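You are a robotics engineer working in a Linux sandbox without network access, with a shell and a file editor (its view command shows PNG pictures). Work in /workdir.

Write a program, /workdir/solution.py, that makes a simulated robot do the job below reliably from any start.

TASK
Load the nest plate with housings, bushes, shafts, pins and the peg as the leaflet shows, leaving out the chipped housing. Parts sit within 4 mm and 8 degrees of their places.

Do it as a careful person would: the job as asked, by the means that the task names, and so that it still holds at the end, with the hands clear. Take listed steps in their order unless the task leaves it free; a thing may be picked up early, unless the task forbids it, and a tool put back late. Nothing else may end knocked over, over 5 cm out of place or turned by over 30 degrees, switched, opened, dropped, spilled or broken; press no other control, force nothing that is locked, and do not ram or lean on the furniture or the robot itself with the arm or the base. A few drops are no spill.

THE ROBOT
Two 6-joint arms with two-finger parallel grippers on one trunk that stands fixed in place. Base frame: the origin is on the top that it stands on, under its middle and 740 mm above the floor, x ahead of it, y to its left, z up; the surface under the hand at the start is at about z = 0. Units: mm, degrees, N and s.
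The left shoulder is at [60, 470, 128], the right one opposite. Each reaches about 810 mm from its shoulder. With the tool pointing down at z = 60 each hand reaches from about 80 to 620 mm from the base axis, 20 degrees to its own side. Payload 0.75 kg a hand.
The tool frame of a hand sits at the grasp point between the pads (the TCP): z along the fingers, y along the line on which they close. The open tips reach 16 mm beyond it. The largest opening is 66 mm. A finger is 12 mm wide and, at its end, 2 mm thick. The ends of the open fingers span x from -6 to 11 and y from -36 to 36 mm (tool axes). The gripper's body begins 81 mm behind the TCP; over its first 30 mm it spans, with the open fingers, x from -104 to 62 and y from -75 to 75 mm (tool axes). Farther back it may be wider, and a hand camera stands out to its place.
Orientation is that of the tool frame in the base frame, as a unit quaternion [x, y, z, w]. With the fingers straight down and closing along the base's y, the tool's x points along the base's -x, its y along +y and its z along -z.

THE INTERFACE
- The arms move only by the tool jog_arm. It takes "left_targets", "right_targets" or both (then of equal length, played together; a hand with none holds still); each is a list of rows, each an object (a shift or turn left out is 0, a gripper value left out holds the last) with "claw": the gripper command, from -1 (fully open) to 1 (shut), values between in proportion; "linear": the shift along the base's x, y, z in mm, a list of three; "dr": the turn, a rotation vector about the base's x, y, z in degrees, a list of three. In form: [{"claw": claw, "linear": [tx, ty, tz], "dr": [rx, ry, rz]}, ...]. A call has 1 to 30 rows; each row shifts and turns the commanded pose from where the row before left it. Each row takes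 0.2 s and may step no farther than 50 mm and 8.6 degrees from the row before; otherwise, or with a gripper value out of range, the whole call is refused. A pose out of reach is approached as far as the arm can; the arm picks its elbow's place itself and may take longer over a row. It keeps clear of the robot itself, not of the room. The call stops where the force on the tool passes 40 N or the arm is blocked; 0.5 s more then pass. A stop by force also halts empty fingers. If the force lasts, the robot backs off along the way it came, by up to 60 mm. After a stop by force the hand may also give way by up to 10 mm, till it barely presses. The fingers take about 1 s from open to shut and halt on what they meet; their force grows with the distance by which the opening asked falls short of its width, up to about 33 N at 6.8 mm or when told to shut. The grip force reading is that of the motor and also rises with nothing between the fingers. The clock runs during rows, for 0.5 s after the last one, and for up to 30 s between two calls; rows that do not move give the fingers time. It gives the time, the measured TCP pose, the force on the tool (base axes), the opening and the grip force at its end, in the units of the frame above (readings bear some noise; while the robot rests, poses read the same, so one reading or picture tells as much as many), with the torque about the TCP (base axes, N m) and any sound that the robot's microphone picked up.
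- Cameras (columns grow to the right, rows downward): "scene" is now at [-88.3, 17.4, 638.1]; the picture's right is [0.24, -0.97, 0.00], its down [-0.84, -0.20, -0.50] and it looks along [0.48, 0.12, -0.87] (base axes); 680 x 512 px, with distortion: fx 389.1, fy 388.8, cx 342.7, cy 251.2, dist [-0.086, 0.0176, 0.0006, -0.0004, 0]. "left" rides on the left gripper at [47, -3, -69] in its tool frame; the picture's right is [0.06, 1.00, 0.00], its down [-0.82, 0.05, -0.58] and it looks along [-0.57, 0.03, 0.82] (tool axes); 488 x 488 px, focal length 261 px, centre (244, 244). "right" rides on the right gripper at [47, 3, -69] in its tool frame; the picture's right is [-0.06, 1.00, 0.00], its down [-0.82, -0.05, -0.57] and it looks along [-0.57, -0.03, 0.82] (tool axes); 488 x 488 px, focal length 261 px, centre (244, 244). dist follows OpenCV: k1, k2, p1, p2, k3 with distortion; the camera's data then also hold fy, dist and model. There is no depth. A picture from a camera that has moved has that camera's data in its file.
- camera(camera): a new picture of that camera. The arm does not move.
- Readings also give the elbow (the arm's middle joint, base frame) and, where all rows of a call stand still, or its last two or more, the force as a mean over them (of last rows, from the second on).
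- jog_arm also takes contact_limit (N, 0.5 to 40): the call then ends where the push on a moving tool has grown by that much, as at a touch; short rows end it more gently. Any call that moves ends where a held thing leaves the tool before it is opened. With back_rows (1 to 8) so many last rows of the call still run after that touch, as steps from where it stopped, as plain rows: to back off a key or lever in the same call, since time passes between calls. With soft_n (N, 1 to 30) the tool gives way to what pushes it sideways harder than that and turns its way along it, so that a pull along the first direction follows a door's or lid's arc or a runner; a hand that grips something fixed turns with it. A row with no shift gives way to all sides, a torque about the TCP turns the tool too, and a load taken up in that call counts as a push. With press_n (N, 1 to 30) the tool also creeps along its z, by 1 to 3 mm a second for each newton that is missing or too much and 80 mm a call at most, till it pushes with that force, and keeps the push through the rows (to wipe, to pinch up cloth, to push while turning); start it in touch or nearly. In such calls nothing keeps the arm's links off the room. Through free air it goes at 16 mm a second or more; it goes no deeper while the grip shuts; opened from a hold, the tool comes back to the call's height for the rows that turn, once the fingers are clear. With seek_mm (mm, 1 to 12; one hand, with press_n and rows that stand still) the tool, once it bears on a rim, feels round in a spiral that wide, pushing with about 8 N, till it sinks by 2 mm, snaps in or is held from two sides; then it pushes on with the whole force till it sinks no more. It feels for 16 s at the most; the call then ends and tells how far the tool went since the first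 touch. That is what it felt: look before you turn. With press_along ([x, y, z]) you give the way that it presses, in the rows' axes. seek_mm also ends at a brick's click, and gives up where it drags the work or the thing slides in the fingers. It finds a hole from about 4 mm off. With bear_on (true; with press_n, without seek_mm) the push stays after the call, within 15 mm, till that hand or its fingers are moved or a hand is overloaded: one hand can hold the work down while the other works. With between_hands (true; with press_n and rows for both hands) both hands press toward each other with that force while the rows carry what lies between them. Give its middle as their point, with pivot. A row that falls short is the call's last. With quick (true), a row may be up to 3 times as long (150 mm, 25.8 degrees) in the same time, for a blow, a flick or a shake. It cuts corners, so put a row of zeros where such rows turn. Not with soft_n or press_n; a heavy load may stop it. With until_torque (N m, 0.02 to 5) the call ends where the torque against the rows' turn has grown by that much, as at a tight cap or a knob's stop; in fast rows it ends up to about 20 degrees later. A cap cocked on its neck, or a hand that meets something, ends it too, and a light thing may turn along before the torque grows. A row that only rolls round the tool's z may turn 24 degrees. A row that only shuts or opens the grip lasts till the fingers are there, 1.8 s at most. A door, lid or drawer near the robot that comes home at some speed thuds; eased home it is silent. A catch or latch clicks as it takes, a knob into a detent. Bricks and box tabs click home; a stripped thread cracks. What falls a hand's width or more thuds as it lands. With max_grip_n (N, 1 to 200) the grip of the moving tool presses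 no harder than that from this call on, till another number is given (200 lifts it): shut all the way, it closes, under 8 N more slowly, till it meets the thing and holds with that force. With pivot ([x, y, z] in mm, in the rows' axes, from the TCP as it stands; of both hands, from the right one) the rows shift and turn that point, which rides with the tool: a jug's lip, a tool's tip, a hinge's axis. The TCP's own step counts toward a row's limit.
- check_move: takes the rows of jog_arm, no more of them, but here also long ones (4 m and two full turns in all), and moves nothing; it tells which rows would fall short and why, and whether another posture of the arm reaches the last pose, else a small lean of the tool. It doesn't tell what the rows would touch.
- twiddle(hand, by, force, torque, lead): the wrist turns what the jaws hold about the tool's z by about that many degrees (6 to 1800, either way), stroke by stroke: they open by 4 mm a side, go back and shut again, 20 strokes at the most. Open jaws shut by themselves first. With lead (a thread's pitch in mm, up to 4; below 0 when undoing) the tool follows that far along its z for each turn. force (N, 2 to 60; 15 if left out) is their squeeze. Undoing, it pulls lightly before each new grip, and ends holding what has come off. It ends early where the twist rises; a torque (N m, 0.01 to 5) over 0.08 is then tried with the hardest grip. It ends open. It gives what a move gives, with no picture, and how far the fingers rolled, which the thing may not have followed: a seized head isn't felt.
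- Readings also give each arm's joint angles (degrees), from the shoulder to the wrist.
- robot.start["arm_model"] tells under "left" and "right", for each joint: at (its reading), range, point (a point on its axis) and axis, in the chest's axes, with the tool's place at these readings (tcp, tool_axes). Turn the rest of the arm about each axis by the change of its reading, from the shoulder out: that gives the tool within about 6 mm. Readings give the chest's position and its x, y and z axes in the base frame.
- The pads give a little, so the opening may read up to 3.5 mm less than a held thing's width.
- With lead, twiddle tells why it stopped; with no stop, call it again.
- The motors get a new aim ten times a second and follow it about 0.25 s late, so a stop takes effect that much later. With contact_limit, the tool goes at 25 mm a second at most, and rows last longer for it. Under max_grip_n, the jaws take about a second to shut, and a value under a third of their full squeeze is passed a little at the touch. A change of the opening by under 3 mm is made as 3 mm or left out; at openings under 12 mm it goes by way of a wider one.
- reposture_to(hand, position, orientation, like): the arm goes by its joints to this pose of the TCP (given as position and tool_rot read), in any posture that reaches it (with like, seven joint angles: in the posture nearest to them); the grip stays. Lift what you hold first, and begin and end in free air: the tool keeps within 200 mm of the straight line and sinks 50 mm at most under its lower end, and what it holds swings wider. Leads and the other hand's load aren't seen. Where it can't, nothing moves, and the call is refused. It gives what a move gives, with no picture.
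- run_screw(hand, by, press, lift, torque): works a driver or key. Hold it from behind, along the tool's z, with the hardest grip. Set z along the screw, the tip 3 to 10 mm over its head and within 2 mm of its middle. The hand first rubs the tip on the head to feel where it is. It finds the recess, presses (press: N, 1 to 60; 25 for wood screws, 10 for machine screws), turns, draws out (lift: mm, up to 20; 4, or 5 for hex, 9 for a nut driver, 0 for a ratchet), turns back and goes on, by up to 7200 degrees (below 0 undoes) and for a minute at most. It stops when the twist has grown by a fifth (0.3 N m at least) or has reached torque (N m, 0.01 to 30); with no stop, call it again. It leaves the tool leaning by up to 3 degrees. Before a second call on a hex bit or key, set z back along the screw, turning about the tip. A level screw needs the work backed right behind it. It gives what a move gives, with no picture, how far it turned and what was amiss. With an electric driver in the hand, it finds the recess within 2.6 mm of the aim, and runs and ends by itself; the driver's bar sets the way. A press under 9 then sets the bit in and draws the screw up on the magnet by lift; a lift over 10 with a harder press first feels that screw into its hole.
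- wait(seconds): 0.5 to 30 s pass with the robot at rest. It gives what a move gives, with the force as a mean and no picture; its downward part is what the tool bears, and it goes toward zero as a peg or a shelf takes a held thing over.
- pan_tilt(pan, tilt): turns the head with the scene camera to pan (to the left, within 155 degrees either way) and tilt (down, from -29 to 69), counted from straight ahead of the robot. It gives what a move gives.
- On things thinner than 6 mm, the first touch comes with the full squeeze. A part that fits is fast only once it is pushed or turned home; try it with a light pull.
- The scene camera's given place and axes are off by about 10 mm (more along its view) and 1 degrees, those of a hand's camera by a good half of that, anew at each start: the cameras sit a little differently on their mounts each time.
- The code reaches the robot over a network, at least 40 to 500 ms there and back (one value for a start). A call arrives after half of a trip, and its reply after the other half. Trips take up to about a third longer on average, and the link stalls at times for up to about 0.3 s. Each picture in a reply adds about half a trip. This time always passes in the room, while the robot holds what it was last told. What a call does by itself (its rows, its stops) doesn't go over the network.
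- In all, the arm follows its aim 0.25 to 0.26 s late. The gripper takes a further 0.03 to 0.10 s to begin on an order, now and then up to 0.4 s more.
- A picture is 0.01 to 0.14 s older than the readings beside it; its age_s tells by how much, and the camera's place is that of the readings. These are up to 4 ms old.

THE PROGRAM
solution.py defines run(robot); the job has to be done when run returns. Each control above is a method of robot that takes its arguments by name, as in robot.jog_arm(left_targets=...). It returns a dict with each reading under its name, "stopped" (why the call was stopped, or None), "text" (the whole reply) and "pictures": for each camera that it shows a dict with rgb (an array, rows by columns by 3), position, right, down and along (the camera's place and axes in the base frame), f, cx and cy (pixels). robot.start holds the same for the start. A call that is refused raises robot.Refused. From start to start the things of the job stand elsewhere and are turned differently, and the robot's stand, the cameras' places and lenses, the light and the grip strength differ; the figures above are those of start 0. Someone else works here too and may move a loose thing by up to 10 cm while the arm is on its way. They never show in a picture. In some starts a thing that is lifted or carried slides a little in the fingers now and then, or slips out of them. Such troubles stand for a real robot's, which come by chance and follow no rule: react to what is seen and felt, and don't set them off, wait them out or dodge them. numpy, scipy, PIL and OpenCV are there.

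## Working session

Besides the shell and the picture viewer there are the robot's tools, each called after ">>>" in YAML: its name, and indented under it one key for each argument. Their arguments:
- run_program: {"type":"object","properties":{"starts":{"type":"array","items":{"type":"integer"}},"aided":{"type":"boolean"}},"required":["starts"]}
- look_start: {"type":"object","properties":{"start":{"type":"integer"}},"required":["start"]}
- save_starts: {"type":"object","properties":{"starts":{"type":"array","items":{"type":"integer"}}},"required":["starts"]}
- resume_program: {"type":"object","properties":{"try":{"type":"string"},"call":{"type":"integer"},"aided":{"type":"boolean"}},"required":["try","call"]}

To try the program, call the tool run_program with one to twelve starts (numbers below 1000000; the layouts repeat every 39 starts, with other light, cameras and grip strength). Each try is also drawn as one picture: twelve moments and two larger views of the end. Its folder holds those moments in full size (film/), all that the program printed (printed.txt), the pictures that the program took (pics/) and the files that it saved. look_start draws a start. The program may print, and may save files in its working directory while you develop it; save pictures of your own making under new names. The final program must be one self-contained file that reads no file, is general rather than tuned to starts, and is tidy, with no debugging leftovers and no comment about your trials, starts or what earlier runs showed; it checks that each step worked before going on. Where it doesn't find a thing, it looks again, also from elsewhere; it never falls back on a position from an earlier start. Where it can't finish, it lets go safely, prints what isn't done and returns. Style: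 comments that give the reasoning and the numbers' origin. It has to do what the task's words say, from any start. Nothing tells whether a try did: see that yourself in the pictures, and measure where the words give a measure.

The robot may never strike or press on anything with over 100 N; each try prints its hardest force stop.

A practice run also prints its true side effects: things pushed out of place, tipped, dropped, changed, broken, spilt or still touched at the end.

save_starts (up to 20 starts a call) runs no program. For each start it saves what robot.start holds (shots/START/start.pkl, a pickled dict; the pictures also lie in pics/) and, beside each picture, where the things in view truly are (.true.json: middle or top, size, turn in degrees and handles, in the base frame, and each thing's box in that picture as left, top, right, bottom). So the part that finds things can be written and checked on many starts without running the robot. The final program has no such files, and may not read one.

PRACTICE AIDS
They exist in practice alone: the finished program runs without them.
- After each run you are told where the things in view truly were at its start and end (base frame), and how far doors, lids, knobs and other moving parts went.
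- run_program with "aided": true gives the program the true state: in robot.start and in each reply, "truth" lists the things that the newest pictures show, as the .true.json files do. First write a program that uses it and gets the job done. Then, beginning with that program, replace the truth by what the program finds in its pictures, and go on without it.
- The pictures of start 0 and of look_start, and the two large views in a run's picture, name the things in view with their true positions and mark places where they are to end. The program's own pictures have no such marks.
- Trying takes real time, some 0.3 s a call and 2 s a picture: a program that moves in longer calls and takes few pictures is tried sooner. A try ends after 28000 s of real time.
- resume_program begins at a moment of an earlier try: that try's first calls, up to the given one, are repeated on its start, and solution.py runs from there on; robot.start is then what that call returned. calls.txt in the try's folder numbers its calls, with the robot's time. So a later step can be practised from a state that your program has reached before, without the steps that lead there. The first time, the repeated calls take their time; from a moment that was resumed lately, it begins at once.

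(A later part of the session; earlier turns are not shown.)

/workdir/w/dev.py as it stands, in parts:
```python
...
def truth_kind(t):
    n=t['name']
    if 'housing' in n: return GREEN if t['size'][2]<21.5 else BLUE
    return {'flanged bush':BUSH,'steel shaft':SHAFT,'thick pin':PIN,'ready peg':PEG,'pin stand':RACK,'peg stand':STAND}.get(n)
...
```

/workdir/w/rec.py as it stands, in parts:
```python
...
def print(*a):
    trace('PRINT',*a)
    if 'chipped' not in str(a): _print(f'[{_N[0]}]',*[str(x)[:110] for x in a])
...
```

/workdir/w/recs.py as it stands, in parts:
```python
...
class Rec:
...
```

View /workdir/start0/pics/000_scene.png

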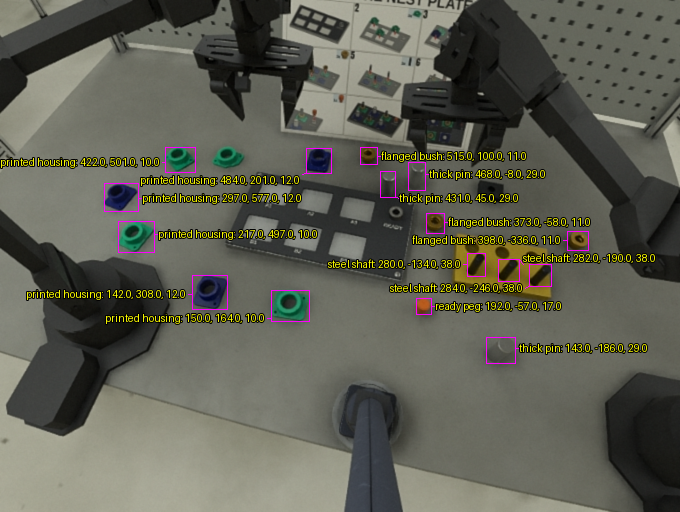

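```bash
cd /workdir && cat > w/t8.py <<'E'
exec(open('/workdir/w/recs.py').read())
R=Rec('010_start8')
last=[(i,l[2]['truth']) for i,l in enumerate(R.log) if l[0]=='camera' and l[2].get('truth')]
seen=set()
for i,T in last:
    T=T if isinstance(T,list) else sum(T.values(),[])
    for t in T:
        k=truth_kind(t)
        if k and abs(t['foot_top_z'][1]-t['foot_top_z'][0]-k.height)>1.5:
            key=(t['name'],tuple(np.round(np.array(t['centre'])/5)))
            if key not in seen: seen.add(key);print(i,t)
print(T[0])
E
python3 w/t8.py | cut -c1-420 | head -24; grep -n "!!\|PRINT" runs/010_start8/trace.txt runs/009_start3/printed.txt | cut -c1-260 | head -20
```

```text
49 {'name': 'printed housing', 'centre': [317.0, 93.0, 33.0], 'size': [58.0, 48.0, 20.0], 'yaw': 90.0, 'tilt': 2, 'foot_top_z': [22.0, 45.0]}
71 {'name': 'printed housing', 'centre': [232.0, 177.0, 56.0], 'size': [58.0, 48.0, 20.0], 'yaw': -90.0, 'tilt': 1, 'foot_top_z': [45.0, 67.0]}
93 {'name': 'printed housing', 'centre': [320.0, 262.0, 104.0], 'size': [58.0, 48.0, 20.0], 'yaw': -90.0, 'tilt': 1, 'foot_top_z': [93.0, 115.0]}
97 {'name': 'printed housing', 'centre': [318.0, 262.0, 35.0], 'size': [58.0, 48.0, 20.0], 'yaw': -90.0, 'tilt': 1, 'foot_top_z': [24.0, 46.0]}
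114 {'name': 'printed housing', 'centre': [233.0, 261.0, 104.0], 'size': [58.0, 48.0, 23.0], 'yaw': -90.0, 'tilt': 1, 'foot_top_z': [91.0, 116.0]}
167 {'name': 'printed housing', 'centre': [316.0, 177.0, 28.0], 'size': [58.0, 48.0, 23.0], 'yaw': -92.0, 'tilt': 5, 'foot_top_z': [14.0, 41.0]}
244 {'name': 'flanged bush', 'centre': [228.0, 181.0, 57.0], 'size': [34.0, 34.0, 22.0], 'yaw': 140.0, 'tilt': 6, 'foot_top_z': [43.0, 70.0]}
251 {'name': 'flanged bush', 'centre': [233.0, 174.0, 40.0], 'size': [34.0, 34.0, 22.0], 'yaw': 143.0, 'tilt': 29, 'foot_top_z': [20.0, 59.0]}
323 {'name': 'flanged bush', 'centre': [230.0, 179.0, 80.0], 'size': [34.0, 34.0, 22.0], 'yaw': 46.0, 'tilt': 3, 'foot_top_z': [68.0, 92.0]}
325 {'name': 'flanged bush', 'centre': [231.0, 176.0, 65.0], 'size': [34.0, 34.0, 22.0], 'yaw': 46.0, 'tilt': 12, 'foot_top_z': [50.0, 80.0]}
330 {'name': 'flanged bush', 'centre': [229.0, 178.0, 88.0], 'size': [34.0, 34.0, 22.0], 'yaw': 39.0, 'tilt': 57, 'foot_top_z': [65.0, 112.0]}
332 {'name': 'flanged bush', 'centre': [229.0, 180.0, 65.0], 'size': [34.0, 34.0, 22.0], 'yaw': 39.0, 'tilt': 58, 'foot_top_z': [41.0, 89.0]}
339 {'name': 'flanged bush', 'centre': [230.0, 181.0, 68.0], 'size': [34.0, 34.0, 22.0], 'yaw': 39.0, 'tilt': 62, 'foot_top_z': [45.0, 92.0]}
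539 {'name': 'steel shaft', 'centre': [234.0, 168.0, 106.0], 'size': [16.0, 16.0, 66.0], 'yaw': -73.0, 'tilt': 9, 'foot_top_z': [72.0, 140.0]}
549 {'name': 'flanged bush', 'centre': [226.0, 186.0, 57.0], 'size': [34.0, 34.0, 22.0], 'yaw': 35.0, 'tilt': 60, 'foot_top_z': [34.0, 81.0]}
549 {'name': 'steel shaft', 'centre': [213.0, 208.0, 42.0], 'size': [16.0, 16.0, 66.0], 'yaw': -81.0, 'tilt': 58, 'foot_top_z': [16.0, 67.0]}
585 {'name': 'flanged bush', 'centre': [225.0, 187.0, 58.0], 'size': [34.0, 34.0, 22.0], 'yaw': 37.0, 'tilt': 55, 'foot_top_z': [34.0, 81.0]}
587 {'name': 'steel shaft', 'centre': [212.0, 210.0, 41.0], 'size': [16.0, 16.0, 66.0], 'yaw': -82.0, 'tilt': 59, 'foot_top_z': [16.0, 66.0]}
587 {'name': 'steel shaft', 'centre': [229.0, 176.0, 90.0], 'size': [16.0, 16.0, 66.0], 'yaw': -58.0, 'tilt': 5, 'foot_top_z': [56.0, 124.0]}
597 {'name': 'flanged bush', 'centre': [196.0, 205.0, 33.0], 'size': [34.0, 34.0, 22.0], 'yaw': 69.0, 'tilt': 71, 'foot_top_z': [8.0, 58.0]}
597 {'name': 'steel shaft', 'centre': [103.0, 146.0, 8.0], 'size': [16.0, 16.0, 66.0], 'yaw': -114.0, 'tilt': 90, 'foot_top_z': [-3.0, 19.0]}
640 {'name': 'thick pin', 'centre': [131.0, 3.0, 55.0], 'size': [25.0, 25.0, 57.0], 'yaw': 79.0, 'tilt': 2, 'foot_top_z': [25.0, 84.0]}
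{'name': 'printed housing', 'centre': [319.0, 262.0, 24.0], 'size': [58.0, 48.0, 20.0], 'yaw': -90.0, 'tilt': 0, 'foot_top_z': [14.0, 34.0]}
runs/010_start8/trace.txt:6:[34] PRINT Looking again: a chipped housing stays where it is.
runs/010_start8/trace.txt:93:[164] !! jog_arm stopped in row 5 (left hand): the held thing left the tool; the commanded pose is now the measured one []
runs/010_start8/trace.txt:94:[164] PRINT Looking again: a blue housing slipped out of the fingers.
runs/010_start8/trace.txt:111:[252] PRINT Looking again: a bush is not where it was set down.
runs/010_start8/trace.txt:197:[550] PRINT Looking again: a shaft is not where it was set down.
runs/009_start3/printed.txt:116:[195] !! jog_arm stopped in row 13 (right hand): the held thing left the tool; the commanded pose is now the measured one []
runs/009_start3/printed.txt:135:[287] !! jog_arm None ["right hand out of reach, approached as far as the arm can: row 6 (row 6: the arm would meet the robot's body; short by 4.0 mm and 0.0 degrees)"]
runs/009_start3/printed.txt:177:[509] !! jog_arm stopped in row 7 (left hand): the held thing left the tool; the commanded pose is now the measured one []
```

```bash
cd /workdir && ls runs/010_start8 runs/010_start8/film | head -40; sed -n 86,112p runs/010_start8/trace.txt | cut -c1-170; sed -n 160,168p runs/010_start8/calls.txt | cut -c1-200
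```

```text
runs/010_start8:
calls.txt
film
film.png
pics
printed.txt
rec.pkl
solution.py
states.pkl
trace.txt

runs/010_start8/film:
00_0s.png
01_64s.png
02_119s.png
03_240s.png
04_324s.png
05_495s.png
06_588s.png
07_698s.png
08_860s.png
09_1072s.png
10_1253s.png
11_1416s.png
[154]   plan 4.51 [504.6   7.2  26.8  37.6  -0. ] [391.5 -48.4  39.2  34.2   0. ]
[156]   close look [ 0.2  0.3 -1.5] 0.97
[157]   descend 1 [-0.7  0.3  0.4]
[158]   grasp miss [ 0.6  0.6 -0.2]
[159]   width 35.40
[163]   held [-0.2  0.   5.4  0.1 -0.   2. ] 0.98 131
[163]   seat [-0.5  0.1 -0.4] 1.00 22
[164] !! jog_arm stopped in row 5 (left hand): the held thing left the tool; the commanded pose is now the measured one []
[164] PRINT Looking again: a blue housing slipped out of the fingers.
[228] bush left [173.8 -42.7] -> B2
[231]   plan 0.75 [531.3 -77.6  25.8 -12.4  -0. ] [343.5 -59.9  48.    0.7   0. ]
[233]   close look [-0.2 -1.  -1.4] 0.39
[235]   descend 2 [ 0.1 -0.8  2.9]
[236]   grasp miss [-0.4  0.6 -1.8]
[237]   width 30.80
[241]   held [ 0.3 -0.2  0.4 -0.   0.6 -0.1] 0.48 103
[241]   host [-0.3 -0.1  0.3] 0.88 109
[243]   held [-0.1 -0.1 -0.5 -0.  -5.7 -0.1] 0.51 105
[243]   host [-0.  -0.1  0.5] 0.94 96
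[245]   held [-0.2 -0.   0.2 -0.   0.3  0. ] 0.59 105
[245]   host [ 0.1 -0.3  0.4] 0.98 58
[246]   descend 1 [ 0.  -0.3  1.8]
[247]   inserted [ 0.6 -0.8  8.6] short 2.18
[248]   inserted [ 1.  -1.9  7.6] short 3.63
[252]   confirm [-3.1 -2.2  4.1  0.3 -0.3  0. ] 0.47 94
[252] PRINT Looking again: a bush is not where it was set down.
[310] bush left [104.8 -43.6] -> B2
160 297.2 s jog_arm
161 299.4 s jog_arm
162 304.6 s jog_arm
163 304.9 s camera
164 306.7 s jog_arm
165 308.7 s jog_arm
166 309.7 s reposture_to
167 312.4 s jog_arm
168 312.6 s camera
```

```bash
cd /workdir && python3 w/t6.py green blue bush shaft pin peg | python3 -c "
import sys,re
for l in sys.stdin:
    parts=l.split('|')[1:]
    z=[[float(x) for x in re.findall(r'-?\d+\.\d',p)[:4]] for p in parts]
    if any(abs(a[2])>2.5 or abs(a[3])>3 for a in z): print(l.rstrip())
"; sed -n 108,118p runs/009_start3/printed.txt | cut -c1-150;  sed -n 168,178p runs/009_start3/printed.txt | cut -c1-150
```

```text
 8 151 l t  0 r0.98 w35.4 cr[0.  0.4] | -0.3  0.0 -4.7 -0.1 s0.98
 8 310 l t  0 r0.67 w32.2 cr[0.  0.1] | -0.4  0.0  1.2 -0.1 s0.98 | -0.1 -0.0  1.6  0.1 s1.00 | -0.2 -0.0  2.7  7.7 s1.00
 8 522 l t 29 r0.71 w15.0 cr[0.6 0.6] |  0.1  0.0  2.4  0.9 s0.94 |  0.1  0.0  2.3  0.7 s0.95 | -0.1 -0.0 -0.2  8.7 s0.87
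 8 598 r t 15 r0.85 w23.6 cr[0.3 1.3] |  0.6  0.0 -3.9 -0.5 s0.93 |  0.4  0.1 -3.8 -0.5 s0.93 |  0.5  0.1 -3.8 -0.5 s0.96
 9 291 l t 30 r0.84 w15.0 cr[1.2 1.9] |  0.1 -0.0 -2.6 -0.9 s0.99 |  0.1  0.1 -2.6 -0.9 s0.95 |  0.1  0.1 -2.5 -0.8 s0.97
[180]   inserted [-0.6  1.1  1.6] short 2.57
[184]   confirm [ 1.   0.5  2.2 -0.1  0.2 -0.4] 0.94 141
[184] bush right [ 557.5 -295.7] -> A3
[187]   plan 1.87 [529.7  19.5  29.7  -4.5  15. ] [565.3  56.3  47.1   4.3  15. ]
[189]   close look [-0.3  0.1  0.1] 0.78
[190]   descend 1 [-0.3 -1.3  2.1]
[191]   grasp miss [ 0.3 -0.5  0.6]
[192]   width 33.20
[195] !! jog_arm stopped in row 13 (right hand): the held thing left the tool; the commanded pose is now the measured one []
Looking again: the right arm was stopped on its way: stopped in row 13 (right hand): the held thing left the tool; the commanded pose is now the measu
[254] bush left [469.1  52.7] -> A1
Looking again: a bush is not where it was.
[457] bush left [483.   30.2] -> B2
Looking again: a bush is not where it was.
[496] bush left [485.7  29.9] -> B2
[499]   plan 6.07 [612.  -46.   30.6   1.   30. ] [446.9 -60.   47.7   0.6  30. ]
[501]   close look [ 0.7 -1.9 -3. ] 0.46
[505]   descend 3 [0.4 0.5 3.3]
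[506]   grasp miss [-0.2 -0.9 -1.5]
[507]   width 32.40
[509] !! jog_arm stopped in row 7 (left hand): the held thing left the tool; the commanded pose is now the measured one []
Looking again: a bush slipped out of the fingers.
```

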